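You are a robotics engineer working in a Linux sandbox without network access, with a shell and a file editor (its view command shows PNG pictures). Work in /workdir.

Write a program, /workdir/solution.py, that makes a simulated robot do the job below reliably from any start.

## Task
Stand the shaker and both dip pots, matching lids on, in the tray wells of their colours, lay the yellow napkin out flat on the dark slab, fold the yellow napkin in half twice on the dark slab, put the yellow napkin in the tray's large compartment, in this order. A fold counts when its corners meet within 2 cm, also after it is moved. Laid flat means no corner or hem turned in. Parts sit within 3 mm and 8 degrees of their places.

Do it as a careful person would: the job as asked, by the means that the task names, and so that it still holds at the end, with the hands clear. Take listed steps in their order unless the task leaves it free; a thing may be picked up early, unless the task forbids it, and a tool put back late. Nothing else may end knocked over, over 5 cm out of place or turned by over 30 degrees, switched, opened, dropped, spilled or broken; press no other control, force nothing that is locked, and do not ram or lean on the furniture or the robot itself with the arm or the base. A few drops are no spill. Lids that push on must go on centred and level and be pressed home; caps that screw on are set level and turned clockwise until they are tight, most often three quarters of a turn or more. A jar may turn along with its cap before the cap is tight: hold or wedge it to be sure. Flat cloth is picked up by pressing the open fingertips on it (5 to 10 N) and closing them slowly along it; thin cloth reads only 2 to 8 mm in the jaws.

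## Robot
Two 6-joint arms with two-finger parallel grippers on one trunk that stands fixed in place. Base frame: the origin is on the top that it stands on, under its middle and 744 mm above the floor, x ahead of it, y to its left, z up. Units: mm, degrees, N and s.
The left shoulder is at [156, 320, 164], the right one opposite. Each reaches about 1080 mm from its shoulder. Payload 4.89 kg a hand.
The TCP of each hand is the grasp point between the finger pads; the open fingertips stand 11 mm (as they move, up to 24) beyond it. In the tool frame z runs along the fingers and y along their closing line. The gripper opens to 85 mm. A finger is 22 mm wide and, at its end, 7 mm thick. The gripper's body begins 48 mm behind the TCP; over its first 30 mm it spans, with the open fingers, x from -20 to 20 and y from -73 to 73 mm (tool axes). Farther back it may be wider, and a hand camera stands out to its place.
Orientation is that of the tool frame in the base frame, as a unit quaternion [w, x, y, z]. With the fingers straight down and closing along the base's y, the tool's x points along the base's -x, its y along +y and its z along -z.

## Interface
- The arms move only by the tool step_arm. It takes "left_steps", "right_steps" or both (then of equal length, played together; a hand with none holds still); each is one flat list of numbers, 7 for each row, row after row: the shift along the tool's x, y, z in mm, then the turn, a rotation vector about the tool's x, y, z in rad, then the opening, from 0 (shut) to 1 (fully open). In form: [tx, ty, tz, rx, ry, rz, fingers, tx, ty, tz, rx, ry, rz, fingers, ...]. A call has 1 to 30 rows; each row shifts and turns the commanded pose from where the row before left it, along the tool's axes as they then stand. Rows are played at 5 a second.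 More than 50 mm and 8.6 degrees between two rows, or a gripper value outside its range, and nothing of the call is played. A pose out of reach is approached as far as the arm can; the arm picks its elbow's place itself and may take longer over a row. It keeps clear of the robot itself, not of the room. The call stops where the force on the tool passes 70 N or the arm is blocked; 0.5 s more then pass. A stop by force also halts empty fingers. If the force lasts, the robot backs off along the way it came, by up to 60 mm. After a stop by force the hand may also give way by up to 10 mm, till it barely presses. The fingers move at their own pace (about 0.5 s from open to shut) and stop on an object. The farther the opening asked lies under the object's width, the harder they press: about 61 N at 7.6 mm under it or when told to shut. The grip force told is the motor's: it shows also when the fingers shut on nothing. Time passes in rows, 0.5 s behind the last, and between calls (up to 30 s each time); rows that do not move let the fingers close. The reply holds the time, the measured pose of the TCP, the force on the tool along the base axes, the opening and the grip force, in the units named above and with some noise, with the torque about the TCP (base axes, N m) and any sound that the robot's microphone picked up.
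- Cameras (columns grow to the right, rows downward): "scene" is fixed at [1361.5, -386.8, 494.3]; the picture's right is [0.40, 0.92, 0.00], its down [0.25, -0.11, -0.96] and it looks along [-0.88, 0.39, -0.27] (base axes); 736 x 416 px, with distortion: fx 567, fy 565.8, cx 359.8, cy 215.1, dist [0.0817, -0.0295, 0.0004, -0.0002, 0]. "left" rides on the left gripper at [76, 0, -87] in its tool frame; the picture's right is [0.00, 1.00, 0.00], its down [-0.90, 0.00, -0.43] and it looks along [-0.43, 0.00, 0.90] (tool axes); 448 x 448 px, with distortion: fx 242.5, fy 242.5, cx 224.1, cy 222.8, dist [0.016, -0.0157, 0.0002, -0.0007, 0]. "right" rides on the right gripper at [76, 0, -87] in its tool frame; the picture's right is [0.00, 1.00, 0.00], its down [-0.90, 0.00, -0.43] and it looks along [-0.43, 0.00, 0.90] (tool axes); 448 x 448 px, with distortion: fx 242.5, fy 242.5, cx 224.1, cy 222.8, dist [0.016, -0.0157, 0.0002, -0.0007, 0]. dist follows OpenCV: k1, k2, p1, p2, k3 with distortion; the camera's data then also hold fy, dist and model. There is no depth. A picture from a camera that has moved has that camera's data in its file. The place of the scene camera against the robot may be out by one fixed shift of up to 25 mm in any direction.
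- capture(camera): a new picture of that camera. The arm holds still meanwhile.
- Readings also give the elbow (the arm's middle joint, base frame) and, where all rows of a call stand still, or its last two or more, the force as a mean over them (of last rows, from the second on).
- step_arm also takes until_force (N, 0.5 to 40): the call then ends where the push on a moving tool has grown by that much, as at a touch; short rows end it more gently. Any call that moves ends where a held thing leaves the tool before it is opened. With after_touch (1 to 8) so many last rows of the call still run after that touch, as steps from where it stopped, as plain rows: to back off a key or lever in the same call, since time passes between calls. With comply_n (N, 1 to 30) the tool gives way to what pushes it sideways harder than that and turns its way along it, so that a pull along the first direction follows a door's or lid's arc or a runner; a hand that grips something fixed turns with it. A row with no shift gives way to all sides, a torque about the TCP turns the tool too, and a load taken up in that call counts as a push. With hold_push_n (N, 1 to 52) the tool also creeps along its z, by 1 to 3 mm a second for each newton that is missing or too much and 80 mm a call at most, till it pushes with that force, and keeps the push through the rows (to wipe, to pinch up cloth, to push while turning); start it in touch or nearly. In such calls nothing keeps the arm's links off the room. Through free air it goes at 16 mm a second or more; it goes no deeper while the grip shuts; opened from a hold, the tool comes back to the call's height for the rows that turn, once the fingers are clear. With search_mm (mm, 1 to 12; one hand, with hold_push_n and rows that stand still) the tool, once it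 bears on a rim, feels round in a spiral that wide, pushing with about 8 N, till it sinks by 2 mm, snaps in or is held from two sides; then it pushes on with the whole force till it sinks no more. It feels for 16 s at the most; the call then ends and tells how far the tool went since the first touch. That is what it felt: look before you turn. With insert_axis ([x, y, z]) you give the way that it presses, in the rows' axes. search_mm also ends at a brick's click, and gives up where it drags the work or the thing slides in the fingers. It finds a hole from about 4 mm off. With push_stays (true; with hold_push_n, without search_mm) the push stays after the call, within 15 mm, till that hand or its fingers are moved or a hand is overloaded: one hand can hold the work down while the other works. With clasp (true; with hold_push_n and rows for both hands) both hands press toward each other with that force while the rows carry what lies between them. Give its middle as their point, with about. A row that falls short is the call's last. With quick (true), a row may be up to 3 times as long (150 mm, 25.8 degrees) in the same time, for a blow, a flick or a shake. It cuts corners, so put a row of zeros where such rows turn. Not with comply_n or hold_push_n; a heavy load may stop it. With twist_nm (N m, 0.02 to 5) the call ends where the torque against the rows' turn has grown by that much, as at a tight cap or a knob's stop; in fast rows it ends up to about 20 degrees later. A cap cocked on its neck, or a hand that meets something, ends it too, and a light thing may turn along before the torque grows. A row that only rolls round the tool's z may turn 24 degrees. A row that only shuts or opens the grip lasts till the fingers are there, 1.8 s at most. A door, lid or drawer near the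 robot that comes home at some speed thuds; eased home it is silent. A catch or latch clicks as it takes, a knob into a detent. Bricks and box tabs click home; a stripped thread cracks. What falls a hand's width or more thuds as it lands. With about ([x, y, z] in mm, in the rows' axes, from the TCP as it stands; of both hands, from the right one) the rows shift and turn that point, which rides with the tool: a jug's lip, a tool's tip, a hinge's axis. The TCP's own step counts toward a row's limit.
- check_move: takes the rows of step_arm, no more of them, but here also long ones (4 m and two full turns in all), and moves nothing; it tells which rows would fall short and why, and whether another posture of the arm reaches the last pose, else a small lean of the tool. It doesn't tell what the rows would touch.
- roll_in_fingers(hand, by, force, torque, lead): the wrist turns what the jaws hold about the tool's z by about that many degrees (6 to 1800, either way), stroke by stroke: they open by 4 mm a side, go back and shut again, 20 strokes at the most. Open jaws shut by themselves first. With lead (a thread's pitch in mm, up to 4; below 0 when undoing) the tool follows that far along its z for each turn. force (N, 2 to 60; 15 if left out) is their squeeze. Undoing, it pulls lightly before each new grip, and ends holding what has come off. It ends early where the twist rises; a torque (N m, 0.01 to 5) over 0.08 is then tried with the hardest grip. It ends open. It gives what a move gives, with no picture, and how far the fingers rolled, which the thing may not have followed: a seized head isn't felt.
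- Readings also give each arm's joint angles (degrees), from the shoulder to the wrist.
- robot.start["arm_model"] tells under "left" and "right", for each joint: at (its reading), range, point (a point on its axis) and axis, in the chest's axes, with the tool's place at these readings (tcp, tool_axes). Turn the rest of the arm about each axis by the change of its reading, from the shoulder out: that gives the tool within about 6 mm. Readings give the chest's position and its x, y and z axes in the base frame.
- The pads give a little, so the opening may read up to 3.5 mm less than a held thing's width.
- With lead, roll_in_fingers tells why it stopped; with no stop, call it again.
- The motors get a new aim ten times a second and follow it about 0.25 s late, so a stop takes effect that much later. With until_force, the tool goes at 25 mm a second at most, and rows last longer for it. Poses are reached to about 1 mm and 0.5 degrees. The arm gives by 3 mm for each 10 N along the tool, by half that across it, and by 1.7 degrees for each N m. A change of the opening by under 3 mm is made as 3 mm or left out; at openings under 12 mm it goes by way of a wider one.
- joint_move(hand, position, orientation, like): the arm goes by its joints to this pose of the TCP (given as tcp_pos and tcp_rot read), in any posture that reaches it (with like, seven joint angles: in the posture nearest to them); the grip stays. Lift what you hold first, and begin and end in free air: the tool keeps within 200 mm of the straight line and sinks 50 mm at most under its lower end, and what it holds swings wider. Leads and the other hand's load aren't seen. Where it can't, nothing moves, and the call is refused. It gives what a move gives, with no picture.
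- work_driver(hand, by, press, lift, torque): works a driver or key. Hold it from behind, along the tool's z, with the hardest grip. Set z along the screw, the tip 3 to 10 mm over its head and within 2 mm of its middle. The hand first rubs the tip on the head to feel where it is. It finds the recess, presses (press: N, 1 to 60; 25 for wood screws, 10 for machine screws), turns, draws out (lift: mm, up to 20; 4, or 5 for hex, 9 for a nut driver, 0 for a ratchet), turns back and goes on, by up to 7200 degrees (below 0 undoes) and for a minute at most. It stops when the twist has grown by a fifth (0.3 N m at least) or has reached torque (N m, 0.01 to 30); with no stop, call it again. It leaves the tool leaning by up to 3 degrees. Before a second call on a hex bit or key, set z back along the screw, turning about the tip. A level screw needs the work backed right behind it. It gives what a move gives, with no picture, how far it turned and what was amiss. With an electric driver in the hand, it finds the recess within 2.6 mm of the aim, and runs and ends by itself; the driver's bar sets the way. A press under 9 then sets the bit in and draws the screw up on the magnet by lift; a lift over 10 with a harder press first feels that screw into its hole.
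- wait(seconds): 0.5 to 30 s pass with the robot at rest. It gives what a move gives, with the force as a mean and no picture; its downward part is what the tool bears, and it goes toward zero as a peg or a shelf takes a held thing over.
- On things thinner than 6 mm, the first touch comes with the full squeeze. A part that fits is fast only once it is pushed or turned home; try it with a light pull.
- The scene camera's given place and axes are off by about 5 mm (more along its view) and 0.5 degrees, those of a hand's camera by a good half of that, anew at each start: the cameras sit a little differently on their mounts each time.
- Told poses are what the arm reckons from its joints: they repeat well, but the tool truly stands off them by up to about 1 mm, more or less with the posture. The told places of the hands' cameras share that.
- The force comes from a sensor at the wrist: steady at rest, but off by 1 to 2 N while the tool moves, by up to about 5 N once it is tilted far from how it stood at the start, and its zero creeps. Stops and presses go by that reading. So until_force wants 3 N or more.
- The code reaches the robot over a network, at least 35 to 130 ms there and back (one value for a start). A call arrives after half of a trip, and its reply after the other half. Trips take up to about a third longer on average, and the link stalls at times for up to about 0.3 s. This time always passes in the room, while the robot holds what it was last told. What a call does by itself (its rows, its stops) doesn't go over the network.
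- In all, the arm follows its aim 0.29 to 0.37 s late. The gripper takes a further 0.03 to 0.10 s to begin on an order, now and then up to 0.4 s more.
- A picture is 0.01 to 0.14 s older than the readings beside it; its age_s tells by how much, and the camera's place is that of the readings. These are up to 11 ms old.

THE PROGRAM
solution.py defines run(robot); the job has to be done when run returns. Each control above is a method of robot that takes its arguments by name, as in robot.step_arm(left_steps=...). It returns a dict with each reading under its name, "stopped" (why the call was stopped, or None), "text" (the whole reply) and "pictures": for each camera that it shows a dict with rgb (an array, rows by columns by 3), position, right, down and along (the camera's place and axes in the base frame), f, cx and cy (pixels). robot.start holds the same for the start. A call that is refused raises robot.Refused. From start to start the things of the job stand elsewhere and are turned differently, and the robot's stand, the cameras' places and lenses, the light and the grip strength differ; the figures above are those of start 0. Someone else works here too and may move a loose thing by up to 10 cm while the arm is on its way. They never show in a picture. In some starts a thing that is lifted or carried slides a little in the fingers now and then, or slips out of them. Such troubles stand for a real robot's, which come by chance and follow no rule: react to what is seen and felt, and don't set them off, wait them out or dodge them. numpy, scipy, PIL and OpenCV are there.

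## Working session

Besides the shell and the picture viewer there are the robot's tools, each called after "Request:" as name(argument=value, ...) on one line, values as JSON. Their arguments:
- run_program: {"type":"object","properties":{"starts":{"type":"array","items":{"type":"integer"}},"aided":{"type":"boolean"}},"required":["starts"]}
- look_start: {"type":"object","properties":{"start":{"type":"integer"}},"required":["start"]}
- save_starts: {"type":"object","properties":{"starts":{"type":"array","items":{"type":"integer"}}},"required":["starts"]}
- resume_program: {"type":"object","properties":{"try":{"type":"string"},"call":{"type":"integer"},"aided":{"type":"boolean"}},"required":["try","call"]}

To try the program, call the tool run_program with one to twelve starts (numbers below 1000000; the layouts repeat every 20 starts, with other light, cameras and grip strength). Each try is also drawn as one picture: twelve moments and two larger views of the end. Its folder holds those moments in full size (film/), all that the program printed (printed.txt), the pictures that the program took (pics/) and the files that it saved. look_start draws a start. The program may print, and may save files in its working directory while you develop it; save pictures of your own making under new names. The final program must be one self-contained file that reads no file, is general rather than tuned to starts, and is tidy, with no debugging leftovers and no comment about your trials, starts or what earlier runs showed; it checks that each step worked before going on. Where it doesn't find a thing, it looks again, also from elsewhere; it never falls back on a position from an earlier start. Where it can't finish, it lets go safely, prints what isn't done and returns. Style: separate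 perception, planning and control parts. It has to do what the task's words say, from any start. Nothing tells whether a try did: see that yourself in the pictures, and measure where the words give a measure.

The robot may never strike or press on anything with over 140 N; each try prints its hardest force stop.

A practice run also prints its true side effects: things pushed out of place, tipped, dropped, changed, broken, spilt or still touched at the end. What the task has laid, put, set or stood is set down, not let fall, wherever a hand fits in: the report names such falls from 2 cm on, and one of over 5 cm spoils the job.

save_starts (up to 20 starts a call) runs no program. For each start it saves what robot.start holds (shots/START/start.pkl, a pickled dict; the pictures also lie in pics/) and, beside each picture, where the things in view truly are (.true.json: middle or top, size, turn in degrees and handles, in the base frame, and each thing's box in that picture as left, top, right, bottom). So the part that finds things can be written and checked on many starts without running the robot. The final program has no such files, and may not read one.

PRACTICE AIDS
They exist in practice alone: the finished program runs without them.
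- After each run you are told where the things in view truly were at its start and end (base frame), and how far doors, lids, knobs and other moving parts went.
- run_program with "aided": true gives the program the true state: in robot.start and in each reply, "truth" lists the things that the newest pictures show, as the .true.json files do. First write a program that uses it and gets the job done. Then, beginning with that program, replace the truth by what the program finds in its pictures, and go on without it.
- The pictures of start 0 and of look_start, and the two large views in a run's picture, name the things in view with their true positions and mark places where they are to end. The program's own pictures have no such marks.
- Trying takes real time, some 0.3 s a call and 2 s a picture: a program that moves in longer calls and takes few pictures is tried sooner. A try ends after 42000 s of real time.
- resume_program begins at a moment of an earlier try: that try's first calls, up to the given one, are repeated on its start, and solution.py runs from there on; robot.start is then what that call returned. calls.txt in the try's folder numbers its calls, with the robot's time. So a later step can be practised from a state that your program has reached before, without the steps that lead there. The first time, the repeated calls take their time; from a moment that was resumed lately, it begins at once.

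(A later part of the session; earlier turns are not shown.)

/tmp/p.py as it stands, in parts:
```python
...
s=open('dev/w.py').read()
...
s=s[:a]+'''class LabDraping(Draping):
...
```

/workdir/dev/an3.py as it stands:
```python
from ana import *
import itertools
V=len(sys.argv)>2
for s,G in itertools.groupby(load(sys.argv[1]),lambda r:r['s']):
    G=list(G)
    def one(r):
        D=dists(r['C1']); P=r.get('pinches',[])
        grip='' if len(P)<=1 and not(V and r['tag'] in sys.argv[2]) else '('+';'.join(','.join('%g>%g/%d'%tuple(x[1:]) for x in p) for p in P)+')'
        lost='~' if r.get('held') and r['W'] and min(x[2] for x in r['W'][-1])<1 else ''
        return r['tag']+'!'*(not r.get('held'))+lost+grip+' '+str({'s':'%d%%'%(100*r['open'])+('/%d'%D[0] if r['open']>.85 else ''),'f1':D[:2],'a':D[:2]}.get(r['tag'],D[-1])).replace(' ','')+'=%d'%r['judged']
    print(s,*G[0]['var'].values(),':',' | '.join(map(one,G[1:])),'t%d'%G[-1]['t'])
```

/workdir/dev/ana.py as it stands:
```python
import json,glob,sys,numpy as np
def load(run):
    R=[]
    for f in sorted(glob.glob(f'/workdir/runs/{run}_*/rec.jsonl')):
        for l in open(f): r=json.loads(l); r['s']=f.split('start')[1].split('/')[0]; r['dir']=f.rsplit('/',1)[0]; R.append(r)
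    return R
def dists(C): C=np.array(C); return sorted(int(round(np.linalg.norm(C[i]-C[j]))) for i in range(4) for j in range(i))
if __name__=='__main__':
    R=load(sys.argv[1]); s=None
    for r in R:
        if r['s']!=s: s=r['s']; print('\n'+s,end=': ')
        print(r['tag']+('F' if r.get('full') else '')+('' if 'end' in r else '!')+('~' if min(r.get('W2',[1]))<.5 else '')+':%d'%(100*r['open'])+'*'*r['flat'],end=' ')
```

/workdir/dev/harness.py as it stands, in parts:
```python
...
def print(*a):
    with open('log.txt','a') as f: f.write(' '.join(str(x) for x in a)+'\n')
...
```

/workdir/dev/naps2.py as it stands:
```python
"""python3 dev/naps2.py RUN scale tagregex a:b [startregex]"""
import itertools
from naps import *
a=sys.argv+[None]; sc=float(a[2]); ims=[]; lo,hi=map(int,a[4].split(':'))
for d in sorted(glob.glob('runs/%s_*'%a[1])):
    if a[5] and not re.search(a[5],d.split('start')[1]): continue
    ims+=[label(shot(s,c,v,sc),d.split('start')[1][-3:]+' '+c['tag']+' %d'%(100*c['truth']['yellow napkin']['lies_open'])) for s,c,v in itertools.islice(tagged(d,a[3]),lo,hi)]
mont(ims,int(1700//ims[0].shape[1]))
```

Request:
run_program(starts=[720,756,765,781,802,827,848,875,892,917,939,950], aided=true)

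```text
start 720: the program ran to its end; ended at 693 s after 333 calls; force stops 1, the hardest at 70 N; side effects: none; picture: runs/031_start720/film.png
truly, at the start (base frame, mm): bamboo tasting tray middle [371.0, 497.0, 5.0], turned -59.0 degrees; salsa pot middle [-82.0, -144.0, 16.0], turned 50.0 degrees; salsa pot lid middle [80.0, -99.0, 8.0], turned -134.0 degrees; guacamole pot middle [105.0, -299.0, 16.0], turned -128.0 degrees; guacamole pot lid middle [194.0, -242.0, 8.0], turned -53.0 degrees; pepper shaker middle [-87.0, 60.0, 24.0], turned -142.0 degrees; yellow napkin middle [242.0, 128.0, 1.0], its own corners [[304.0, 209.0, -3.0], [441.0, 174.0, -4.0], [328.0, 133.0, -2.0], [105.0, 13.0, -3.0]], 43% lying open; dark slab top [222.0, 125.0, -4.0], turned -122.0 degrees; tray's large compartment top [335.0, 476.0, 1.0], turned -59.0 degrees
truly, at the end (base frame, mm): bamboo tasting tray middle [377.0, 504.0, 5.0], turned -59.0 degrees; salsa pot middle [-82.0, -144.0, 16.0], turned 50.0 degrees; salsa pot lid middle [80.0, -99.0, 8.0], turned -134.0 degrees; guacamole pot middle [105.0, -299.0, 16.0], turned -128.0 degrees; guacamole pot lid middle [194.0, -242.0, 8.0], turned -53.0 degrees; pepper shaker middle [-87.0, 60.0, 24.0], turned -142.0 degrees; yellow napkin middle [206.0, 88.0, 1.0], its own corners [[389.0, 41.0, -4.0], [178.0, 264.0, -4.0], [109.0, 151.0, 0.0], [246.0, 14.0, -4.0]], 59% lying open; dark slab top [222.0, 125.0, -4.0], turned -122.0 degrees; tray's large compartment top [341.0, 482.0, 1.0], turned -59.0 degrees

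start 756: the program ran to its end; ended at 593 s after 303 calls; force stops 0; side effects: none; picture: runs/031_start756/film.png
truly, at the start (base frame, mm): bamboo tasting tray middle [216.0, 193.0, 7.0], turned -89.0 degrees; salsa pot middle [224.0, -494.0, 19.0], turned 10.0 degrees; salsa pot lid middle [-4.0, -259.0, 11.0], turned 55.0 degrees; guacamole pot middle [274.0, -637.0, 19.0], turned -171.0 degrees; guacamole pot lid middle [379.0, -445.0, 11.0], turned -37.0 degrees; pepper shaker middle [208.0, -389.0, 28.0], turned -48.0 degrees; yellow napkin middle [255.0, -134.0, 2.0], its own corners [[266.0, -33.0, -2.0], [401.0, 8.0, -3.0], [326.0, -85.0, -1.0], [198.0, -305.0, -2.0]], 43% lying open; dark slab top [261.0, -138.0, -3.0], turned -93.0 degrees; tray's large compartment top [169.0, 193.0, 3.0], turned -89.0 degrees; wooden rolling pin middle [-54.0, -961.0, 177.0], turned -85.0 degrees
truly, at the end (base frame, mm): bamboo tasting tray middle [219.0, 207.0, 7.0], turned -91.0 degrees; salsa pot middle [224.0, -494.0, 19.0], turned 10.0 degrees; salsa pot lid middle [-4.0, -259.0, 11.0], turned 55.0 degrees; guacamole pot middle [274.0, -637.0, 19.0], turned -171.0 degrees; guacamole pot lid middle [379.0, -445.0, 11.0], turned -37.0 degrees; pepper shaker middle [208.0, -389.0, 28.0], turned -48.0 degrees; yellow napkin middle [357.0, -105.0, -2.0], its own corners [[185.0, -143.0, 1.0], [493.0, -208.0, -2.0], [500.0, -211.0, -3.0], [181.0, -142.0, -3.0]], 50% lying open; dark slab top [261.0, -138.0, -3.0], turned -93.0 degrees; tray's large compartment top [172.0, 207.0, 3.0], turned -91.0 degrees

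start 765: the program ran to its end; ended at 347 s after 171 calls; force stops 1, the hardest at 86 N; side effects: none; picture: runs/031_start765/film.png
truly, at the start (base frame, mm): bamboo tasting tray middle [463.0, 421.0, 4.0], turned 165.0 degrees; salsa pot middle [7.0, -131.0, 16.0], turned -96.0 degrees; salsa pot lid middle [219.0, -428.0, 8.0], turned 159.0 degrees; guacamole pot middle [333.0, -335.0, 16.0], turned -44.0 degrees; guacamole pot lid middle [149.0, -209.0, 8.0], turned 102.0 degrees; pepper shaker middle [407.0, -252.0, 25.0], turned 47.0 degrees; yellow napkin middle [297.0, 36.0, -1.0], its own corners [[315.0, 137.0, -5.0], [452.0, 169.0, -6.0], [372.0, 81.0, -4.0], [227.0, -129.0, -5.0]], 43% lying open; dark slab top [318.0, 6.0, -6.0], turned -100.0 degrees; tray's large compartment top [475.0, 466.0, 0.0], turned 165.0 degrees
truly, at the end (base frame, mm): bamboo tasting tray middle [463.0, 421.0, 4.0], turned 165.0 degrees; salsa pot middle [7.0, -131.0, 16.0], turned -96.0 degrees; salsa pot lid middle [219.0, -428.0, 8.0], turned 159.0 degrees; guacamole pot middle [333.0, -335.0, 16.0], turned -44.0 degrees; guacamole pot lid middle [149.0, -209.0, 8.0], turned 102.0 degrees; pepper shaker middle [407.0, -252.0, 25.0], turned 47.0 degrees; yellow napkin middle [444.0, 14.0, -8.0], its own corners [[306.0, 118.0, 3.0], [577.0, 66.0, -54.0], [588.0, 63.0, -50.0], [305.0, 119.0, 4.0]], 43% lying open; dark slab top [318.0, 6.0, -6.0], turned -100.0 degrees; tray's large compartment top [475.0, 466.0, 0.0], turned 165.0 degrees

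start 781: the program ran to its end; ended at 452 s after 218 calls; force stops 0; side effects: none; picture: runs/031_start781/film.png
truly, at the start (base frame, mm): bamboo tasting tray middle [312.0, 471.0, 7.0], turned -170.0 degrees; salsa pot middle [359.0, -258.0, 18.0], turned -30.0 degrees; salsa pot lid middle [431.0, -149.0, 10.0], turned -138.0 degrees; guacamole pot middle [449.0, -337.0, 18.0], turned 132.0 degrees; guacamole pot lid middle [229.0, -128.0, 10.0], turned 9.0 degrees; pepper shaker middle [187.0, -247.0, 27.0], turned 53.0 degrees; yellow napkin middle [213.0, 129.0, 2.0], its own corners [[220.0, 231.0, -2.0], [353.0, 276.0, -3.0], [281.0, 181.0, 0.0], [160.0, -44.0, -3.0]], 43% lying open; dark slab top [284.0, 98.0, -3.0], turned -92.0 degrees; tray's large compartment top [304.0, 514.0, 3.0], turned -170.0 degrees
truly, at the end (base frame, mm): bamboo tasting tray middle [312.0, 471.0, 7.0], turned -170.0 degrees; salsa pot middle [359.0, -258.0, 18.0], turned -30.0 degrees; salsa pot lid middle [431.0, -149.0, 10.0], turned -138.0 degrees; guacamole pot middle [449.0, -337.0, 18.0], turned 132.0 degrees; guacamole pot lid middle [229.0, -128.0, 10.0], turned 9.0 degrees; pepper shaker middle [187.0, -247.0, 27.0], turned 53.0 degrees; yellow napkin middle [310.0, 515.0, 7.0], its own corners [[392.0, 446.0, 9.0], [390.0, 446.0, 4.0], [390.0, 444.0, 4.0], [390.0, 445.0, 13.0]], 26% lying open; dark slab top [284.0, 98.0, -3.0], turned -92.0 degrees; tray's large compartment top [304.0, 514.0, 3.0], turned -170.0 degrees

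start 802: the program ran to its end; ended at 738 s after 362 calls; force stops 1, the hardest at 70 N; side effects: tt napkin is still touched; picture: runs/031_start802/film.png
truly, at the start (base frame, mm): bamboo tasting tray middle [295.0, 448.0, 7.0], turned 180.0 degrees; salsa pot middle [378.0, -238.0, 18.0], turned -100.0 degrees; salsa pot lid middle [160.0, -249.0, 11.0], turned -72.0 degrees; guacamole pot middle [115.0, -133.0, 18.0], turned -111.0 degrees; guacamole pot lid middle [216.0, -370.0, 11.0], turned 45.0 degrees; pepper shaker middle [18.0, -190.0, 26.0], turned 72.0 degrees; yellow napkin middle [248.0, 85.0, 4.0], its own corners [[270.0, 184.0, -1.0], [409.0, 209.0, -1.0], [324.0, 126.0, 1.0], [172.0, -79.0, -1.0]], 43% lying open; dark slab top [269.0, 64.0, -2.0], turned -101.0 degrees; tray's large compartment top [296.0, 490.0, 4.0], turned 180.0 degrees
truly, at the end (base frame, mm): bamboo tasting tray middle [295.0, 448.0, 7.0], turned 180.0 degrees; salsa pot middle [378.0, -238.0, 18.0], turned -100.0 degrees; salsa pot lid middle [160.0, -249.0, 11.0], turned -72.0 degrees; guacamole pot middle [115.0, -133.0, 18.0], turned -111.0 degrees; guacamole pot lid middle [216.0, -370.0, 11.0], turned 45.0 degrees; pepper shaker middle [18.0, -190.0, 26.0], turned 72.0 degrees; yellow napkin middle [228.0, 95.0, 4.0], its own corners [[342.0, 146.0, 1.0], [215.0, 162.0, -1.0], [46.0, 5.0, 15.0], [240.0, 41.0, -1.0]], 54% lying open; dark slab top [269.0, 64.0, -2.0], turned -101.0 degrees; tray's large compartment top [296.0, 490.0, 4.0], turned 180.0 degrees

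start 827: the program ran to its end; ended at 608 s after 276 calls; force stops 0; side effects: none; picture: runs/031_start827/film.png
truly, at the start (base frame, mm): bamboo tasting tray middle [310.0, 314.0, 2.0], turned 177.0 degrees; salsa pot middle [309.0, -326.0, 13.0], turned 110.0 degrees; salsa pot lid middle [560.0, -299.0, 5.0], turned -119.0 degrees; guacamole pot middle [473.0, -299.0, 13.0], turned 88.0 degrees; guacamole pot lid middle [182.0, -310.0, 5.0], turned -81.0 degrees; pepper shaker middle [450.0, -438.0, 21.0], turned -66.0 degrees; yellow napkin middle [313.0, -41.0, -2.0], its own corners [[306.0, 61.0, -7.0], [433.0, 124.0, -7.0], [375.0, 20.0, -5.0], [283.0, -219.0, -6.0]], 44% lying open; dark slab top [324.0, -70.0, -8.0], turned -88.0 degrees; tray's large compartment top [313.0, 358.0, -2.0], turned 177.0 degrees
truly, at the end (base frame, mm): bamboo tasting tray middle [310.0, 314.0, 2.0], turned 177.0 degrees; salsa pot middle [309.0, -326.0, 13.0], turned 110.0 degrees; salsa pot lid middle [560.0, -299.0, 5.0], turned -119.0 degrees; guacamole pot middle [473.0, -299.0, 13.0], turned 88.0 degrees; guacamole pot lid middle [182.0, -310.0, 5.0], turned -81.0 degrees; pepper shaker middle [450.0, -438.0, 21.0], turned -66.0 degrees; yellow napkin middle [300.0, 350.0, 8.0], its own corners [[386.0, 279.0, -1.0], [392.0, 275.0, -2.0], [381.0, 276.0, 14.0], [256.0, 250.0, -2.0]], 27% lying open; dark slab top [324.0, -70.0, -8.0], turned -88.0 degrees; tray's large compartment top [313.0, 358.0, -2.0], turned 177.0 degrees

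start 848: the program ran to its end; ended at 443 s after 194 calls; force stops 3, the hardest at 95 N; side effects: none; picture: runs/031_start848/film.png
truly, at the start (base frame, mm): bamboo tasting tray middle [325.0, 463.0, 6.0], turned 74.0 degrees; salsa pot middle [343.0, -161.0, 17.0], turned 150.0 degrees; salsa pot lid middle [449.0, -137.0, 9.0], turned -31.0 degrees; guacamole pot middle [418.0, -297.0, 17.0], turned -87.0 degrees; guacamole pot lid middle [231.0, -295.0, 9.0], turned 124.0 degrees; pepper shaker middle [242.0, -121.0, 26.0], turned -90.0 degrees; yellow napkin middle [215.0, 146.0, 1.0], its own corners [[201.0, 247.0, -3.0], [324.0, 317.0, -4.0], [272.0, 211.0, -2.0], [199.0, -32.0, -3.0]], 43% lying open; dark slab top [298.0, 112.0, -4.0], turned -92.0 degrees; tray's large compartment top [368.0, 451.0, 2.0], turned 74.0 degrees
truly, at the end (base frame, mm): bamboo tasting tray middle [325.0, 463.0, 6.0], turned 74.0 degrees; salsa pot middle [343.0, -161.0, 17.0], turned 150.0 degrees; salsa pot lid middle [449.0, -137.0, 9.0], turned -31.0 degrees; guacamole pot middle [418.0, -297.0, 17.0], turned -87.0 degrees; guacamole pot lid middle [231.0, -295.0, 9.0], turned 124.0 degrees; pepper shaker middle [242.0, -121.0, 26.0], turned -90.0 degrees; yellow napkin middle [423.0, 13.0, -8.0], its own corners [[548.0, 72.0, -63.0], [279.0, 106.0, 2.0], [270.0, 102.0, -4.0], [528.0, 46.0, -46.0]], 44% lying open; dark slab top [298.0, 112.0, -4.0], turned -92.0 degrees; tray's large compartment top [368.0, 451.0, 2.0], turned 74.0 degrees

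start 875: the program ran to its end; ended at 668 s after 328 calls; force stops 0; side effects: none; picture: runs/031_start875/film.png
truly, at the start (base frame, mm): bamboo tasting tray middle [295.0, 412.0, 1.0], turned -156.0 degrees; salsa pot middle [394.0, -447.0, 12.0], turned 70.0 degrees; salsa pot lid middle [495.0, -461.0, 4.0], turned 96.0 degrees; guacamole pot middle [476.0, -316.0, 12.0], turned -3.0 degrees; guacamole pot lid middle [375.0, -297.0, 4.0], turned 92.0 degrees; pepper shaker middle [245.0, -348.0, 21.0], turned 85.0 degrees; yellow napkin middle [327.0, -14.0, -4.0], its own corners [[315.0, 87.0, -9.0], [439.0, 156.0, -9.0], [386.0, 49.0, -7.0], [308.0, -193.0, -8.0]], 44% lying open; dark slab top [302.0, -7.0, -10.0], turned -84.0 degrees; tray's large compartment top [277.0, 454.0, -4.0], turned -156.0 degrees
truly, at the end (base frame, mm): bamboo tasting tray middle [295.0, 412.0, 1.0], turned -156.0 degrees; salsa pot middle [394.0, -447.0, 12.0], turned 70.0 degrees; salsa pot lid middle [495.0, -461.0, 4.0], turned 96.0 degrees; guacamole pot middle [476.0, -316.0, 12.0], turned -3.0 degrees; guacamole pot lid middle [375.0, -297.0, 4.0], turned 92.0 degrees; pepper shaker middle [245.0, -348.0, 21.0], turned 85.0 degrees; yellow napkin middle [335.0, 46.0, -3.0], its own corners [[167.0, 92.0, 11.0], [181.0, 100.0, -3.0], [482.0, 137.0, -9.0], [473.0, 131.0, 13.0]], 45% lying open; dark slab top [302.0, -7.0, -10.0], turned -84.0 degrees; tray's large compartment top [277.0, 454.0, -4.0], turned -156.0 degrees

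start 892: the program ran to its end; ended at 442 s after 223 calls; force stops 1, the hardest at 88 N; side effects: none; picture: runs/031_start892/film.png
truly, at the start (base frame, mm): bamboo tasting tray middle [336.0, 546.0, 2.0], turned -148.0 degrees; salsa pot middle [465.0, -173.0, 13.0], turned 68.0 degrees; salsa pot lid middle [124.0, -119.0, 6.0], turned 42.0 degrees; guacamole pot middle [268.0, -163.0, 13.0], turned -88.0 degrees; guacamole pot lid middle [370.0, -119.0, 6.0], turned 81.0 degrees; pepper shaker middle [114.0, -239.0, 22.0], turned 132.0 degrees; yellow napkin middle [297.0, 162.0, -2.0], its own corners [[301.0, 264.0, -6.0], [434.0, 312.0, -7.0], [365.0, 216.0, -5.0], [252.0, -12.0, -6.0]], 44% lying open; dark slab top [312.0, 144.0, -8.0], turned -92.0 degrees; tray's large compartment top [312.0, 583.0, -2.0], turned -148.0 degrees
truly, at the end (base frame, mm): bamboo tasting tray middle [336.0, 546.0, 2.0], turned -148.0 degrees; salsa pot middle [465.0, -173.0, 13.0], turned 68.0 degrees; salsa pot lid middle [124.0, -119.0, 6.0], turned 42.0 degrees; guacamole pot middle [268.0, -163.0, 13.0], turned -88.0 degrees; guacamole pot lid middle [370.0, -119.0, 6.0], turned 81.0 degrees; pepper shaker middle [114.0, -239.0, 22.0], turned 132.0 degrees; yellow napkin middle [311.0, 581.0, 3.0], its own corners [[423.0, 561.0, 2.0], [415.0, 552.0, -1.0], [410.0, 568.0, -1.0], [415.0, 563.0, 12.0]], 27% lying open; dark slab top [312.0, 144.0, -8.0], turned -92.0 degrees; tray's large compartment top [312.0, 583.0, -2.0], turned -148.0 degrees

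start 917: the program ran to its end; ended at 375 s after 181 calls; force stops 2, the hardest at 84 N; side effects: none; picture: runs/031_start917/film.png
truly, at the start (base frame, mm): bamboo tasting tray middle [309.0, 521.0, 10.0], turned -163.0 degrees; salsa pot middle [453.0, -133.0, 22.0], turned 13.0 degrees; salsa pot lid middle [322.0, -253.0, 14.0], turned -34.0 degrees; guacamole pot middle [422.0, -266.0, 22.0], turned 103.0 degrees; guacamole pot lid middle [316.0, -126.0, 14.0], turned -119.0 degrees; pepper shaker middle [215.0, -125.0, 32.0], turned 0.0 degrees; yellow napkin middle [300.0, 144.0, 5.0], its own corners [[304.0, 246.0, 1.0], [436.0, 295.0, 0.0], [368.0, 197.0, 2.0], [252.0, -30.0, 1.0]], 43% lying open; dark slab top [324.0, 117.0, 0.0], turned -93.0 degrees; tray's large compartment top [295.0, 567.0, 6.0], turned -163.0 degrees
truly, at the end (base frame, mm): bamboo tasting tray middle [309.0, 521.0, 10.0], turned -163.0 degrees; salsa pot middle [453.0, -133.0, 22.0], turned 13.0 degrees; salsa pot lid middle [322.0, -253.0, 14.0], turned -34.0 degrees; guacamole pot middle [422.0, -266.0, 22.0], turned 103.0 degrees; guacamole pot lid middle [316.0, -126.0, 14.0], turned -119.0 degrees; pepper shaker middle [217.0, -140.0, 32.0], turned -3.0 degrees; yellow napkin middle [443.0, 18.0, -2.0], its own corners [[590.0, 80.0, -42.0], [301.0, 113.0, 0.0], [290.0, 105.0, 1.0], [579.0, 79.0, -48.0]], 46% lying open; dark slab top [324.0, 117.0, 0.0], turned -93.0 degrees; tray's large compartment top [295.0, 567.0, 6.0], turned -163.0 degrees

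start 939: the program ran to its end; ended at 461 s after 216 calls; force stops 1, the hardest at 77 N; side effects: none; picture: runs/031_start939/film.png
truly, at the start (base frame, mm): bamboo tasting tray middle [315.0, 385.0, 0.0], turned 7.0 degrees; salsa pot middle [20.0, -229.0, 10.0], turned -87.0 degrees; salsa pot lid middle [188.0, -298.0, 3.0], turned -177.0 degrees; guacamole pot middle [429.0, -447.0, 10.0], turned -31.0 degrees; guacamole pot lid middle [265.0, -375.0, 3.0], turned 15.0 degrees; pepper shaker middle [335.0, -255.0, 19.0], turned 108.0 degrees; yellow napkin middle [292.0, 9.0, -4.0], its own corners [[291.0, 112.0, -8.0], [421.0, 166.0, -9.0], [357.0, 67.0, -7.0], [250.0, -173.0, -8.0]], 43% lying open; dark slab top [306.0, -3.0, -10.0], turned -96.0 degrees; tray's large compartment top [321.0, 343.0, -4.0], turned 7.0 degrees
truly, at the end (base frame, mm): bamboo tasting tray middle [315.0, 385.0, 0.0], turned 7.0 degrees; salsa pot middle [20.0, -229.0, 10.0], turned -87.0 degrees; salsa pot lid middle [188.0, -298.0, 3.0], turned -177.0 degrees; guacamole pot middle [429.0, -447.0, 10.0], turned -31.0 degrees; guacamole pot lid middle [265.0, -375.0, 3.0], turned 15.0 degrees; pepper shaker middle [335.0, -255.0, 19.0], turned 108.0 degrees; yellow napkin middle [326.0, 336.0, 0.0], its own corners [[401.0, 265.0, -3.0], [401.0, 259.0, 2.0], [418.0, 267.0, -3.0], [404.0, 265.0, -2.0]], 27% lying open; dark slab top [306.0, -3.0, -10.0], turned -96.0 degrees; tray's large compartment top [321.0, 343.0, -4.0], turned 7.0 degrees

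start 950: the program ran to its end; ended at 481 s after 228 calls; force stops 0; side effects: none; picture: runs/031_start950/film.png
truly, at the start (base frame, mm): bamboo tasting tray middle [306.0, 363.0, 6.0], turned -110.0 degrees; salsa pot middle [396.0, -259.0, 17.0], turned 119.0 degrees; salsa pot lid middle [184.0, -294.0, 10.0], turned 80.0 degrees; guacamole pot middle [274.0, -501.0, 17.0], turned -17.0 degrees; guacamole pot lid middle [94.0, -301.0, 10.0], turned 21.0 degrees; pepper shaker middle [197.0, -217.0, 25.0], turned -144.0 degrees; yellow napkin middle [241.0, 12.0, 2.0], its own corners [[254.0, 113.0, -2.0], [391.0, 150.0, -3.0], [313.0, 59.0, 0.0], [179.0, -157.0, -2.0]], 43% lying open; dark slab top [268.0, 3.0, -3.0], turned -99.0 degrees; tray's large compartment top [266.0, 377.0, 3.0], turned -110.0 degrees
truly, at the end (base frame, mm): bamboo tasting tray middle [306.0, 363.0, 6.0], turned -110.0 degrees; salsa pot middle [396.0, -259.0, 17.0], turned 119.0 degrees; salsa pot lid middle [184.0, -294.0, 10.0], turned 80.0 degrees; guacamole pot middle [274.0, -501.0, 17.0], turned -17.0 degrees; guacamole pot lid middle [94.0, -301.0, 10.0], turned 21.0 degrees; pepper shaker middle [197.0, -217.0, 25.0], turned -144.0 degrees; yellow napkin middle [262.0, 372.0, 6.0], its own corners [[159.0, 326.0, 4.0], [165.0, 328.0, 7.0], [164.0, 335.0, 10.0], [164.0, 325.0, 3.0]], 26% lying open; dark slab top [268.0, 3.0, -3.0], turned -99.0 degrees; tray's large compartment top [266.0, 377.0, 3.0], turned -110.0 degrees
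```

```bash
cd /workdir/dev && python3 an3.py 031 f2in; cd ..; grep -h -B1 -A0 -E "stopped|force" runs/031_*/log.txt | grep -v "^--" | cut -c1-220 | head -50; grep -H "napkin:" runs/031_*/log.txt | cut -c10-140 | sort | uniq -c
```

```text
720 0 30 0 : s 67%=0 | s 92%/295=0 | s(2>1.5/54,2>1.9/33;2>1.9/29,2>1.9/33) 77%=0 | s 74%=0 | s 91%/284=0 | s! 91%/284=0 | s 88%/283=0 | s~ 37%=0 | s 48%=0 | s~ 50%=0 | s 59%=0 t693
756 1 55 0 : s 65%=0 | s 94%/307=1 | f1 [5,7]=2 | a [6,8]=2 | a [6,7]=2 | a [6,9]=2 | a [5,9]=2 | a [5,9]=2 | a [6,8]=2 | a [6,8]=2 | a [6,8]=2 t592
765 2 81 0 : s 68%=0 | s 95%/300=1 | f1 [8,8]=2 | a [5,8]=2 | f2!() 300=2 | a [2,12]=0 t346
781 3 30 0 : s 64%=0 | s 95%/304=1 | f1 [8,8]=2 | a [8,8]=2 | a [9,12]=2 | f2(0>2/41,0>2/41) 19=3 | b 13=3 | b 19=3 | in(0>3.1/15) 9=4 t451
802 0 55 0 : s 66%=0 | s 98%/310=1 | f1 [3,4]=0 | s 43%=0 | s 40%=0 | s 36%=0 | s 28%=0 | s 40%=0 | s 62%=0 | s! 64%=0 t630
827 1 81 0 : s 68%=0 | s 93%/292=0 | s 94%/279=0 | s 93%/301=0 | s 93%/300=1 | f1~ [11,19]=2 | a [11,24]=2 | f2(0>2/48,0>2/34) 24=3 | b 26=3 | in(0>2.4/97) 138=0 t607
848 2 30 0 : s 38%=0 | s 68%=0 | s 95%/309=1 | f1 [9,12]=2 | a [9,11]=2 | f2!() 319=2 | f2!() 311=2 | f2!() 286=0 t442
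875 3 55 0 : s 67%=0 | s~ 46%=0 | s 51%=0 | s 61%=0 | s 86%/290=0 | s 87%/293=0 | s 86%/296=0 | s 86%/292=0 | s 87%/294=0 | s 88%/299=1 | f1 [21,25]=2 t667
892 0 81 3 : s 68%=0 | s 97%/309=1 | f1 [5,19]=2 | a [5,18]=2 | f2!() 328=2 | f2(0>2/41,0>2/40) 20=3 | b 19=3 | b 18=3 | in(0>3.3/41) 17=4 t441
917 1 30 3 : s 66%=0 | s 96%/311=1 | f1 [8,12]=2 | a [9,13]=2 | f2!() 324=2 | f2!() 306=2 | a [13,14]=0 t375
939 2 55 3 : s 69%=0 | s 94%/312=1 | f1 [3,4]=2 | a [2,4]=2 | f2!() 326=2 | f2(0>1.9/28,0>1.9/58) 19=3 | b 19=3 | in(0>3.3/58) 19=4 t460
950 3 81 3 : s 67%=0 | s 97%/314=1 | f1 [3,6]=2 | a [4,6]=2 | a [3,6]=2 | f2(0>1.9/76,0>1.9/36) 15=3 | b 12=3 | b 17=3 | in(0>2.8/52) 12=4 t481
  #108 t222.1 step L [357.2, 96.9, 23.1] F[-0.6, -0.9, -0.4] w1.5 g54 R [268.0, -41.3, 21.4] F[0.7, 0.6, 0.4] w1.9 g33  
  #109 t223.3 step L [355.1, 95.6, 46.3] F[-0.9, -0.1, -1.1] w3.7 g0 R [267.3, -39.1, 44.3] F[0.2, 0.3, 0.1] w1.9 g33 stopped in row 2 (left hand): the held thing left the tool; the commanded pose is now the measured one
  #169 t344.3 step L [96.7, 121.1, 21.9] F[-2.6, 0.8, 13.5] w3.7 g1 R [276.0, 12.3, 20.5] F[-0.8, -0.4, 7.3] w1.9 g40  
  #170 t345.5 step L [96.5, 121.5, 24.5] F[-0.5, 0.0, 0.2] w2.2 g2 R [275.7, 11.8, 22.2] F[0.2, 0.2, 0.9] w2.2 g5 stopped in row 1 (left hand): the held thing left the tool; the commanded pose is now the measured one 
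  #185 t385.8 step R [440.5, 182.8, 163.3] F[0.4, 0.6, 0.9] w85.1 g0  
  #187 t388.4 step L [258.9, 318.5, 31.4] F[-0.2, 0.7, 2.3] w45.1 g0 R [428.4, 190.5, 30.0] F[-0.2, 0.8, -0.2] w45.1 g0 stopped in row 8 (left hand): the force on the tool passed its limit at 70 N (the readings are from 
napkin: a move stopped in row 8 (left hand): the force on the tool passed its limit at 70 N (the readings are from after the stop); the commanded pose is now the measured one
  #238 t490.8 step L [396.8, 134.7, 45.0] F[-0.8, -0.3, -0.4] w1.9 g7 R [289.5, -35.1, 44.9] F[-0.2, -0.3, 0.1] w1.9 g53  
  #239 t492.6 step L [320.7, 181.2, 145.9] F[-0.5, -0.6, -0.3] w1.9 g7 R [213.1, 11.3, 146.2] F[0.3, 0.2, 0.0] w3.7 g0 stopped in row 6 (right hand): the held thing left the tool; the commanded pose is now the measured o
  #295 t612.3 step L [323.5, 261.2, 44.5] F[-0.8, 0.1, -0.3] w1.9 g39 R [419.8, 165.0, 47.2] F[-0.2, 0.8, -0.2] w1.5 g30  
  #296 t616.7 step L [119.5, 306.0, 367.0] F[0.0, -0.3, 0.8] w1.5 g0 R [49.0, 190.2, 369.2] F[-0.3, 0.5, -1.6] w1.5 g30 stopped in row 19 (left hand): the held thing left the tool; the commanded pose is now the measured 
  #143 t298.5 step L [547.0, 68.9, -1.5] F[0.2, 1.8, -2.2] w85.1 g0 R [527.3, -44.8, -2.6] F[2.0, 4.1, -2.5] w84.7 g0  
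  #144 t300.6 step L [560.6, 70.5, -0.1] F[-0.4, 2.3, -2.5] w55.7 g0 R [542.0, -49.7, 21.3] F[3.9, 3.9, 0.3] w48.1 g0 stopped in row 8 (left hand): the force on the tool passed its limit at 86 N (the readings are from af
napkin: a move stopped in row 8 (left hand): the force on the tool passed its limit at 86 N (the readings are from after the stop); the commanded pose is now the measured one
  #145 t301.5 step L [567.4, 70.3, -2.6] F[26.9, -3.7, -10.1] w42.0 g94 stopped in row 2 (left hand): the force on the tool changed by as much as was asked; the commanded pose now li 
  #146 t302.5 step R [557.2, -53.3, 14.2] F[4.1, 3.3, -2.5] w8.4 g2 stopped in row 2 (right hand): the force on the tool changed by as much as was asked; the commanded pose now l 
  #294 t616.6 step L [237.0, 192.6, 22.1] F[-1.4, 0.9, 8.9] w45.1 g1 R [174.1, 25.2, 20.6] F[-0.8, -1.2, 6.2] w45.1 g0  
  #295 t617.8 step L [240.3, 192.0, 24.0] F[-0.5, 0.2, 2.6] w25.9 g0 R [177.5, 23.6, 23.0] F[-0.7, -0.7, 0.3] w25.6 g0 stopped in row 3 (left hand): the force on the tool passed its limit at 70 N (the readings are from a
napkin: a move with the napkin stopped in row 3 (left hand): the force on the tool passed its limit at 70 N (the readings are from after the stop); the commanded pose is now the measured one
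  #296 t618.6 step L [240.6, 192.1, 24.2] F[-0.4, 0.0, 3.1] w2.4 g5 stopped in row 1 (left hand): the force on the tool changed by as much as was asked; the commanded pose now li 
  #297 t619.6 step R [177.2, 23.7, 23.4] F[0.1, -1.2, 0.9] w1.6 g73 stopped in row 1 (right hand): the force on the tool changed by as much as was asked; the commanded pose now l 
  #324 t671.3 step L [220.4, 104.2, 49.3] F[-1.2, 0.2, -0.2] w1.9 g25 R [191.3, -32.1, 50.0] F[-0.1, 0.2, -2.3] w1.6 g67  
  #325 t673.6 step L [263.7, 156.1, 177.3] F[-1.6, -0.4, -0.1] w1.9 g25 R [286.4, 19.3, 177.9] F[-0.2, 0.2, -1.5] w2.4 g0 stopped in row 8 (right hand): the held thing left the tool; the commanded pose is now the measure
  #183 t414.6 step L [217.5, -238.0, 198.1] F[-0.5, 0.2, -0.3] w1.7 g51 R [513.8, -229.4, 194.5] F[0.2, 0.6, 0.4] w1.7 g39  
  #184 t421.6 step L [211.4, -8.1, 55.1] F[-0.4, -1.4, -0.2] w1.7 g51 R [506.2, 2.0, 52.7] F[-0.2, -0.3, 1.0] w3.1 g0 stopped in row 30 (right hand): the held thing left the tool; the commanded pose is now the measured o
  #155 t368.9 step L [511.1, 61.0, 0.0] F[-1.1, -0.2, -2.2] w85.2 g0 R [505.0, -53.7, 0.6] F[0.3, -0.4, -2.7] w85.2 g0  
  #156 t371.0 step L [524.5, 61.4, 20.7] F[2.1, 0.5, 0.9] w52.4 g1 R [516.5, -56.3, 1.8] F[0.2, 0.1, -3.2] w58.4 g0 stopped in row 7 (right hand): the force on the tool passed its limit at 83 N (the readings are from aft
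napkin: a move stopped in row 7 (right hand): the force on the tool passed its limit at 83 N (the readings are from after the stop); the commanded pose is now the measured one
  #157 t372.0 step L [541.3, 62.0, 14.6] F[8.3, -1.2, -2.1] w10.0 g11 stopped in row 1 (left hand): the force on the tool changed by as much as was asked; the commanded pose now li 
  #158 t373.0 step R [524.2, -58.2, -1.0] F[29.6, -2.2, -18.6] w43.6 g93 stopped in row 1 (right hand): the force on the tool changed by as much as was asked; the commanded pose now l 
  #170 t396.6 step L [511.4, 63.0, -0.7] F[-1.0, -0.4, -1.9] w85.2 g0 R [505.4, -50.3, 0.6] F[0.2, 0.4, -2.7] w84.8 g0  
  #171 t398.9 step L [526.8, 64.6, 23.5] F[0.2, 0.8, -0.9] w48.0 g1 R [521.6, -55.1, -0.1] F[8.3, -1.0, -6.3] w47.2 g15 stopped in row 8 (right hand): the force on the tool passed its limit at 95 N (the readings are from
napkin: a move stopped in row 8 (right hand): the force on the tool passed its limit at 95 N (the readings are from after the stop); the commanded pose is now the measured one
  #172 t399.8 step L [541.4, 64.9, 14.7] F[7.8, -1.3, -4.9] w10.4 g6 stopped in row 2 (left hand): the force on the tool changed by as much as was asked; the commanded pose now li 
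  #173 t400.9 step R [525.8, -55.5, -0.9] F[17.1, 1.3, -3.6] w42.4 g88 stopped in row 2 (right hand): the force on the tool changed by as much as was asked; the commanded pose now l 
  #184 t425.4 step L [511.6, 64.9, -0.3] F[-0.9, 0.4, -2.2] w85.2 g0 R [506.6, -47.2, -0.4] F[0.0, 0.0, -3.1] w85.2 g0  
  #185 t427.6 step L [525.7, 66.4, -0.1] F[-0.3, -0.3, -3.0] w49.2 g0 R [521.8, -49.2, 22.4] F[1.2, -0.2, -0.8] w48.4 g0 stopped in row 8 (left hand): the force on the tool passed its limit at 82 N (the readings are from
napkin: a move stopped in row 8 (left hand): the force on the tool passed its limit at 82 N (the readings are from after the stop); the commanded pose is now the measured one
  #186 t428.6 step L [533.1, 66.4, 1.8] F[24.5, -5.2, 0.8] w36.4 g49 stopped in row 2 (left hand): the force on the tool changed by as much as was asked; the commanded pose now li 
  #187 t430.1 step R [536.8, -50.9, 13.1] F[7.9, 1.4, -0.8] w10.8 g18 stopped in row 2 (right hand): the force on the tool changed by as much as was asked; the commanded pose now l 
  #75 t135.9 step L [337.7, 106.3, 39.7] F[0.0, -0.3, -0.3] w2.0 g23 R [390.4, -89.7, 42.1] F[-0.6, 0.2, 0.4] w2.4 g24  
  #76 t139.0 step L [233.1, -45.4, 232.5] F[-0.3, -0.2, 0.8] w2.4 g0 R [391.7, -169.7, 235.3] F[0.1, 0.9, 0.5] w2.4 g24 stopped in row 12 (left hand): the held thing left the tool; the commanded pose is now the measured 
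  #77 t147.4 step L [389.2, 240.6, 21.5] F[-0.2, 0.6, -0.3] w2.0 g6 R [387.4, 38.6, 20.2] F[0.2, -0.4, 1.3] w2.0 g29  
  #78 t148.6 step L [389.1, 239.3, 44.1] F[-0.4, 0.4, -0.7] w2.0 g6 R [386.5, 39.4, 44.1] F[0.1, -0.3, 0.2] w2.3 g2 stopped in row 3 (right hand): the held thing left the tool; the commanded pose is now the measured one 
  #140 t287.7 step L [523.5, 82.2, -1.5] F[0.3, 1.0, -0.4] w85.1 g0 R [521.0, -31.5, -2.5] F[-1.0, -0.7, 2.1] w84.8 g0  
  #141 t289.8 step L [535.7, 84.3, -1.1] F[2.5, 0.1, -3.5] w57.8 g3 R [535.4, -33.7, 18.1] F[-1.3, -0.6, 1.5] w47.9 g0 stopped in row 8 (left hand): the force on the tool passed its limit at 88 N (the readings are from a
napkin: a move stopped in row 8 (left hand): the force on the tool passed its limit at 88 N (the readings are from after the stop); the commanded pose is now the measured one
  #142 t290.8 step L [541.7, 85.6, -3.4] F[21.3, -1.1, -14.6] w45.2 g40 stopped in row 2 (left hand): the force on the tool changed by as much as was asked; the commanded pose now li 
  #143 t291.8 step R [548.2, -35.3, 9.7] F[39.2, 2.3, -28.0] w14.9 g27 stopped in row 1 (right hand): the force on the tool changed by as much as was asked; the commanded pose now l 
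  #135 t290.3 step L [538.9, 85.1, 2.9] F[-0.3, -0.9, 0.1] w85.2 g0 R [532.9, -30.1, 3.7] F[0.7, 0.4, 0.5] w85.2 g0  
      1 start720/log.txt:napkin: a move stopped in row 8 (left hand): the force on the tool passed its limit at 70 N (the readings are from
      1 start765/log.txt:napkin: a move stopped in row 8 (left hand): the force on the tool passed its limit at 86 N (the readings are from
      1 start802/log.txt:napkin: a move with the napkin stopped in row 3 (left hand): the force on the tool passed its limit at 70 N (the r
      2 start802/log.txt:napkin: the napkin isn't to be seen
      1 start848/log.txt:napkin: a move stopped in row 7 (right hand): the force on the tool passed its limit at 83 N (the readings are fro
      1 start848/log.txt:napkin: a move stopped in row 8 (left hand): the force on the tool passed its limit at 82 N (the readings are from
      1 start848/log.txt:napkin: a move stopped in row 8 (right hand): the force on the tool passed its limit at 95 N (the readings are fro
      1 start892/log.txt:napkin: a move stopped in row 8 (left hand): the force on the tool passed its limit at 88 N (the readings are from
      1 start917/log.txt:napkin: a move stopped in row 8 (left hand): the force on the tool passed its limit at 84 N (the readings are from
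      1 start917/log.txt:napkin: a move stopped in row 8 (right hand): the force on the tool passed its limit at 82 N (the readings are fro
      1 start939/log.txt:napkin: a move stopped in row 7 (right hand): the force on the tool passed its limit at 77 N (the readings are fro
```

```bash
cd /workdir; cat dev/naps.py | head -30; python3 dev/naps2.py 031 0.42 '^(s|f1)$' 0:12 '720|827|875'
```

```text
"""python3 dev/naps.py RUN [scale] [tag regex] [starts]: rectified pictures of the tagged captures -> /tmp/m.png"""
from t_meas import *
def tagged(d,pat='.'):
    s,C,view=state(d,G)
    for c in C:
        if c['tag'] and re.search(pat,c['tag']): yield s,c,view(c)
def shot(s,c,v,sc,half=None):
    T=c['truth']['yellow napkin']; half=half or (230 if c['tag'][0]=='s' else 190 if c['tag'][:2]=='f1' else 135); step=half/230/sc
    grid=level_grid(s.centre if half==230 else T['centre'],half,step,s.centre[2]+3+6*(c['tag']=='in')); im=np.nan_to_num(v.colours(grid)); im=(im*215/np.percentile(im[...,0],97)).clip(0,255).astype(np.uint8)
    for k,p in enumerate(T['own_corners']): cv2.circle(im,tuple(int(round(x/step)) for x in (np.array(p)[:2]-grid[0,0,:2])[::-1]),2,[(255,0,0),(0,0,255),(0,255,0),(255,0,255)][k],-1)
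    return im
if __name__=='__main__':
    a=sys.argv+[None]*4; sc=float(a[2] or .3); ims=[]
    for d in sorted(glob.glob('runs/%s_*'%a[1])):
        if a[4] and not re.search(a[4],d.split('start')[1]): continue
        ims+=[label(shot(s,c,v,sc),d.split('start')[1][-3:]+' '+c['tag']) for s,c,v in tagged(d,a[3] or '.')]
    mont(ims,int(1700//ims[0].shape[1]))
```

View /tmp/m.png

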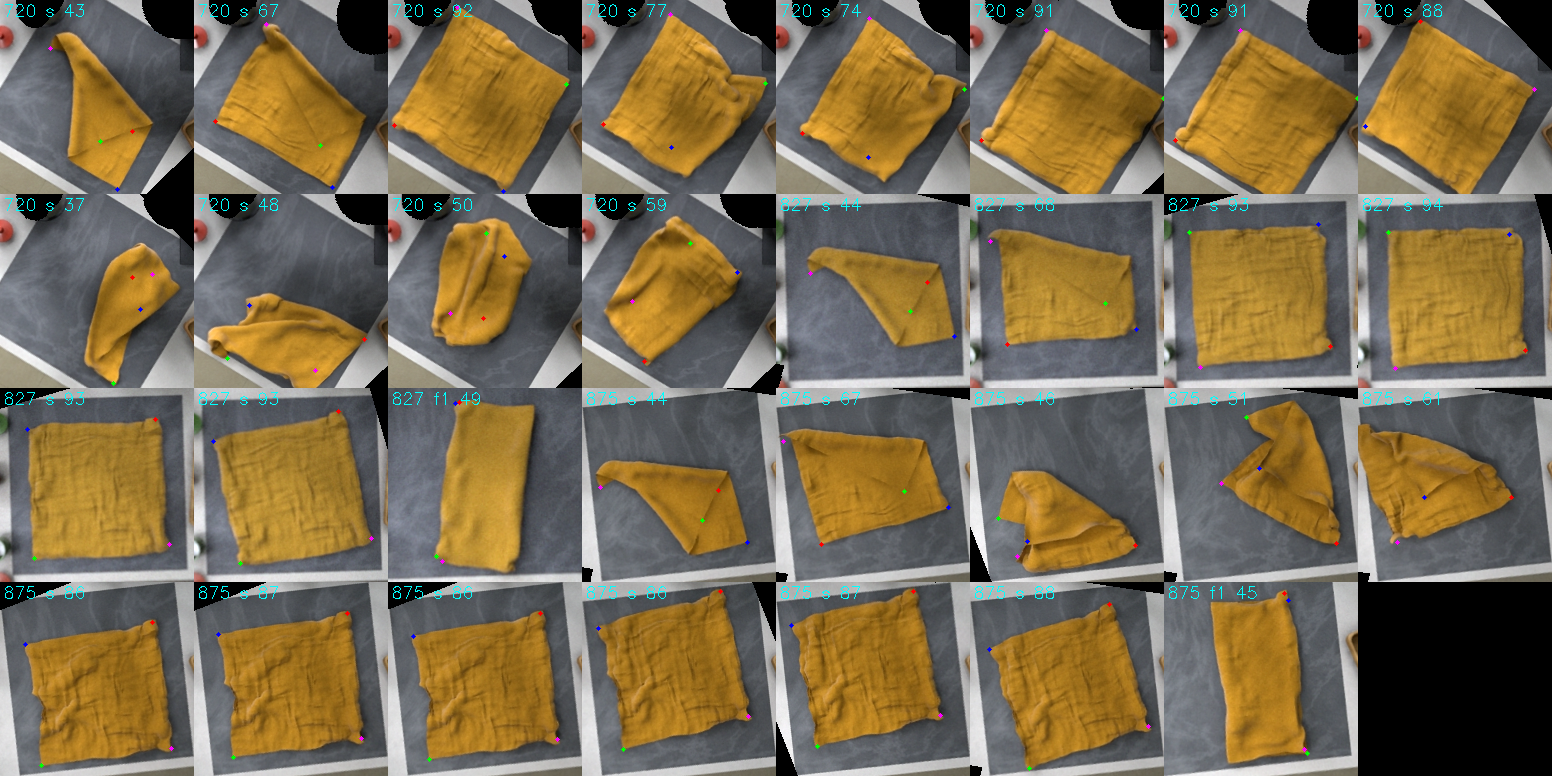

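```bash
cd /workdir; python3 dev/naps2.py '03[01]' 0.55 '^s$' 2:3
```

```text
(no output)
```

View /tmp/m.png

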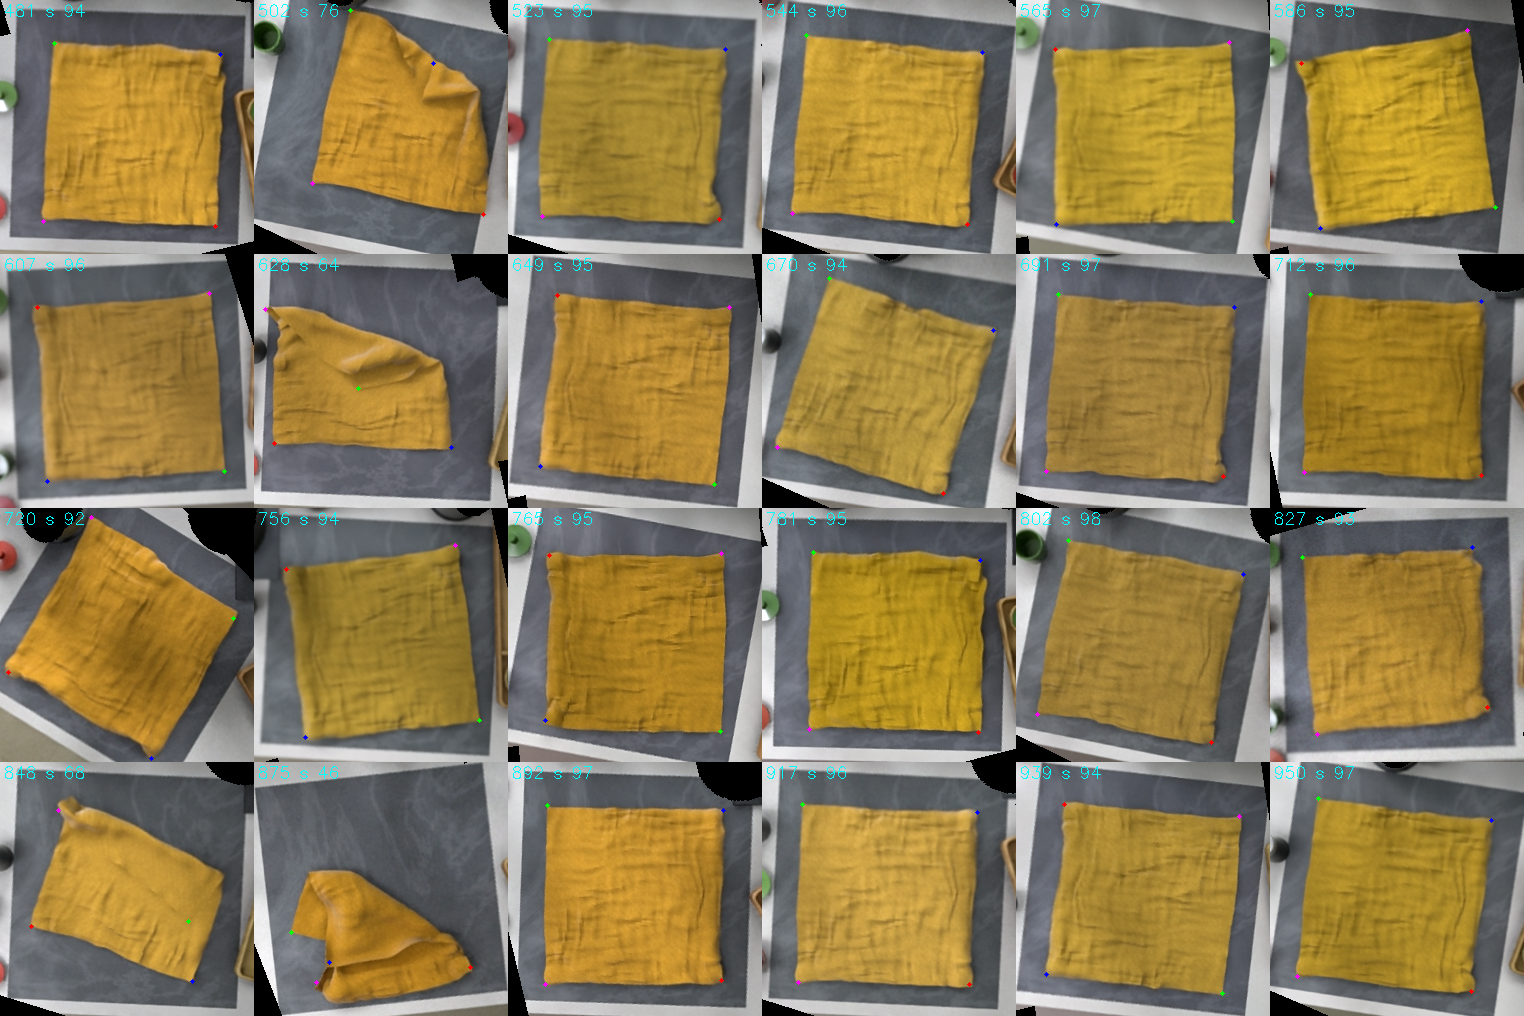

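```bash
cd /workdir; cat > /tmp/l.py <<'E'
import glob,re
for d in sorted(glob.glob('runs/0[123]*_start*')):
    try: L=[l for l in open(d+'/log.txt') if ' step ' in l or ' wait ' in l]
    except: continue
    o=[]
    for i,l in enumerate(L):
        if 'left the tool' in l:
            m=re.search(r'row (\d+)(?: \((\w))?',l); h=(m[2] or re.search(r'step (\w)',l)[1]).upper()
            g=lambda l:re.search(h+r' \[\S+ \S+ (\S+)\] F\[.*?\] w(\S+) g(\d+)',l)
            a=next(g(x) for x in L[i-1::-1] if g(x)); b=g(l)
            o.append('%s/%s>%s/%s@%d'%(a[2],a[3],b[2],b[3],float(b[1])))
    if o: print(d[5:8],d.split('start')[1],*o)
E
python3 /tmp/l.py
```

```text
021 302 52.5/78>43.2/0@161
022 329 38.1/1>37.7/0@16
022 331 53.6/54>44.5/0@166
023 349 0.0/74>0.0/74@32 35.6/6>38.0/0@16
023 358 38.7/2>38.1/0@17 39.2/2>38.5/0@21
023 365 38.1/1>0.0/28@19
023 374 0.0/0>0.0/0@26
024 418 2.8/2>0.0/19@34
025 538 4.1/0>2.0/0@286
025 569 2.6/15>2.9/0@37 1.9/40>1.6/0@168 3.8/1>1.9/0@140 1.9/45>2.6/0@143 1.9/32>1.9/0@124
026 754 2.3/25>2.9/0@48
026 778 1.9/37>3.2/0@262
026 814 1.7/39>3.1/0@48
026 874 1.6/55>2.8/0@47
026 958 30.3/1>2.4/2@17
027 261 45.7/1>1.4/60@24 1.4/60>1.1/0@50 2.2/49>2.5/4@41
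027 282 45.2/1>2.1/7@24
027 303 2.0/25>2.7/0@354 3.7/14>1.4/0@48
027 408 45.2/0>3.7/0@21
028 252 1.7/75>1.7/0@193 1.3/0>0.0/62@43
028 294 1.5/65>1.2/0@171
028 315 45.1/0>2.4/2@18 2.0/31>2.0/0@177
028 399 2.3/9>2.3/3@40
028 401 1.5/0>0.0/45@45
028 467 45.1/0>2.4/2@18 45.5/1>2.4/3@19
029 273 2.1/65>1.1/0@50 1.5/68>2.5/2@24 1.5/30>2.9/0@50 33.2/1>2.1/5@24
029 294 1.5/48>0.9/0@290
029 315 2.9/0>2.9/0@187 3.5/0>1.5/41@20
029 445 14.8/0>14.8/0@21 1.6/55>2.0/6@41
029 467 12.8/0>5.9/0@18 4.8/0>2.9/0@20
030 481 1.6/0>0.0/73@45
030 502 2.0/47>2.8/4@25 2.0/46>2.4/2@26 2.0/48>1.5/0@168 2.0/33>2.0/0@264
030 607 4.3/14>2.0/0@44
030 628 1.9/26>2.3/1@24 0.0/34>0.0/34@44
030 691 1.9/34>7.6/0@104
030 712 38.8/0>2.4/1@19
031 720 1.5/54>3.7/0@46 3.7/1>2.2/2@24 1.9/53>3.7/0@146 1.9/39>1.5/0@367
031 802 1.6/67>2.4/0@177
031 827 1.7/39>3.1/0@52
031 875 2.0/23>2.4/0@232
031 892 2.0/29>2.3/2@44
031 939 3.0/4>1.5/2@40
```

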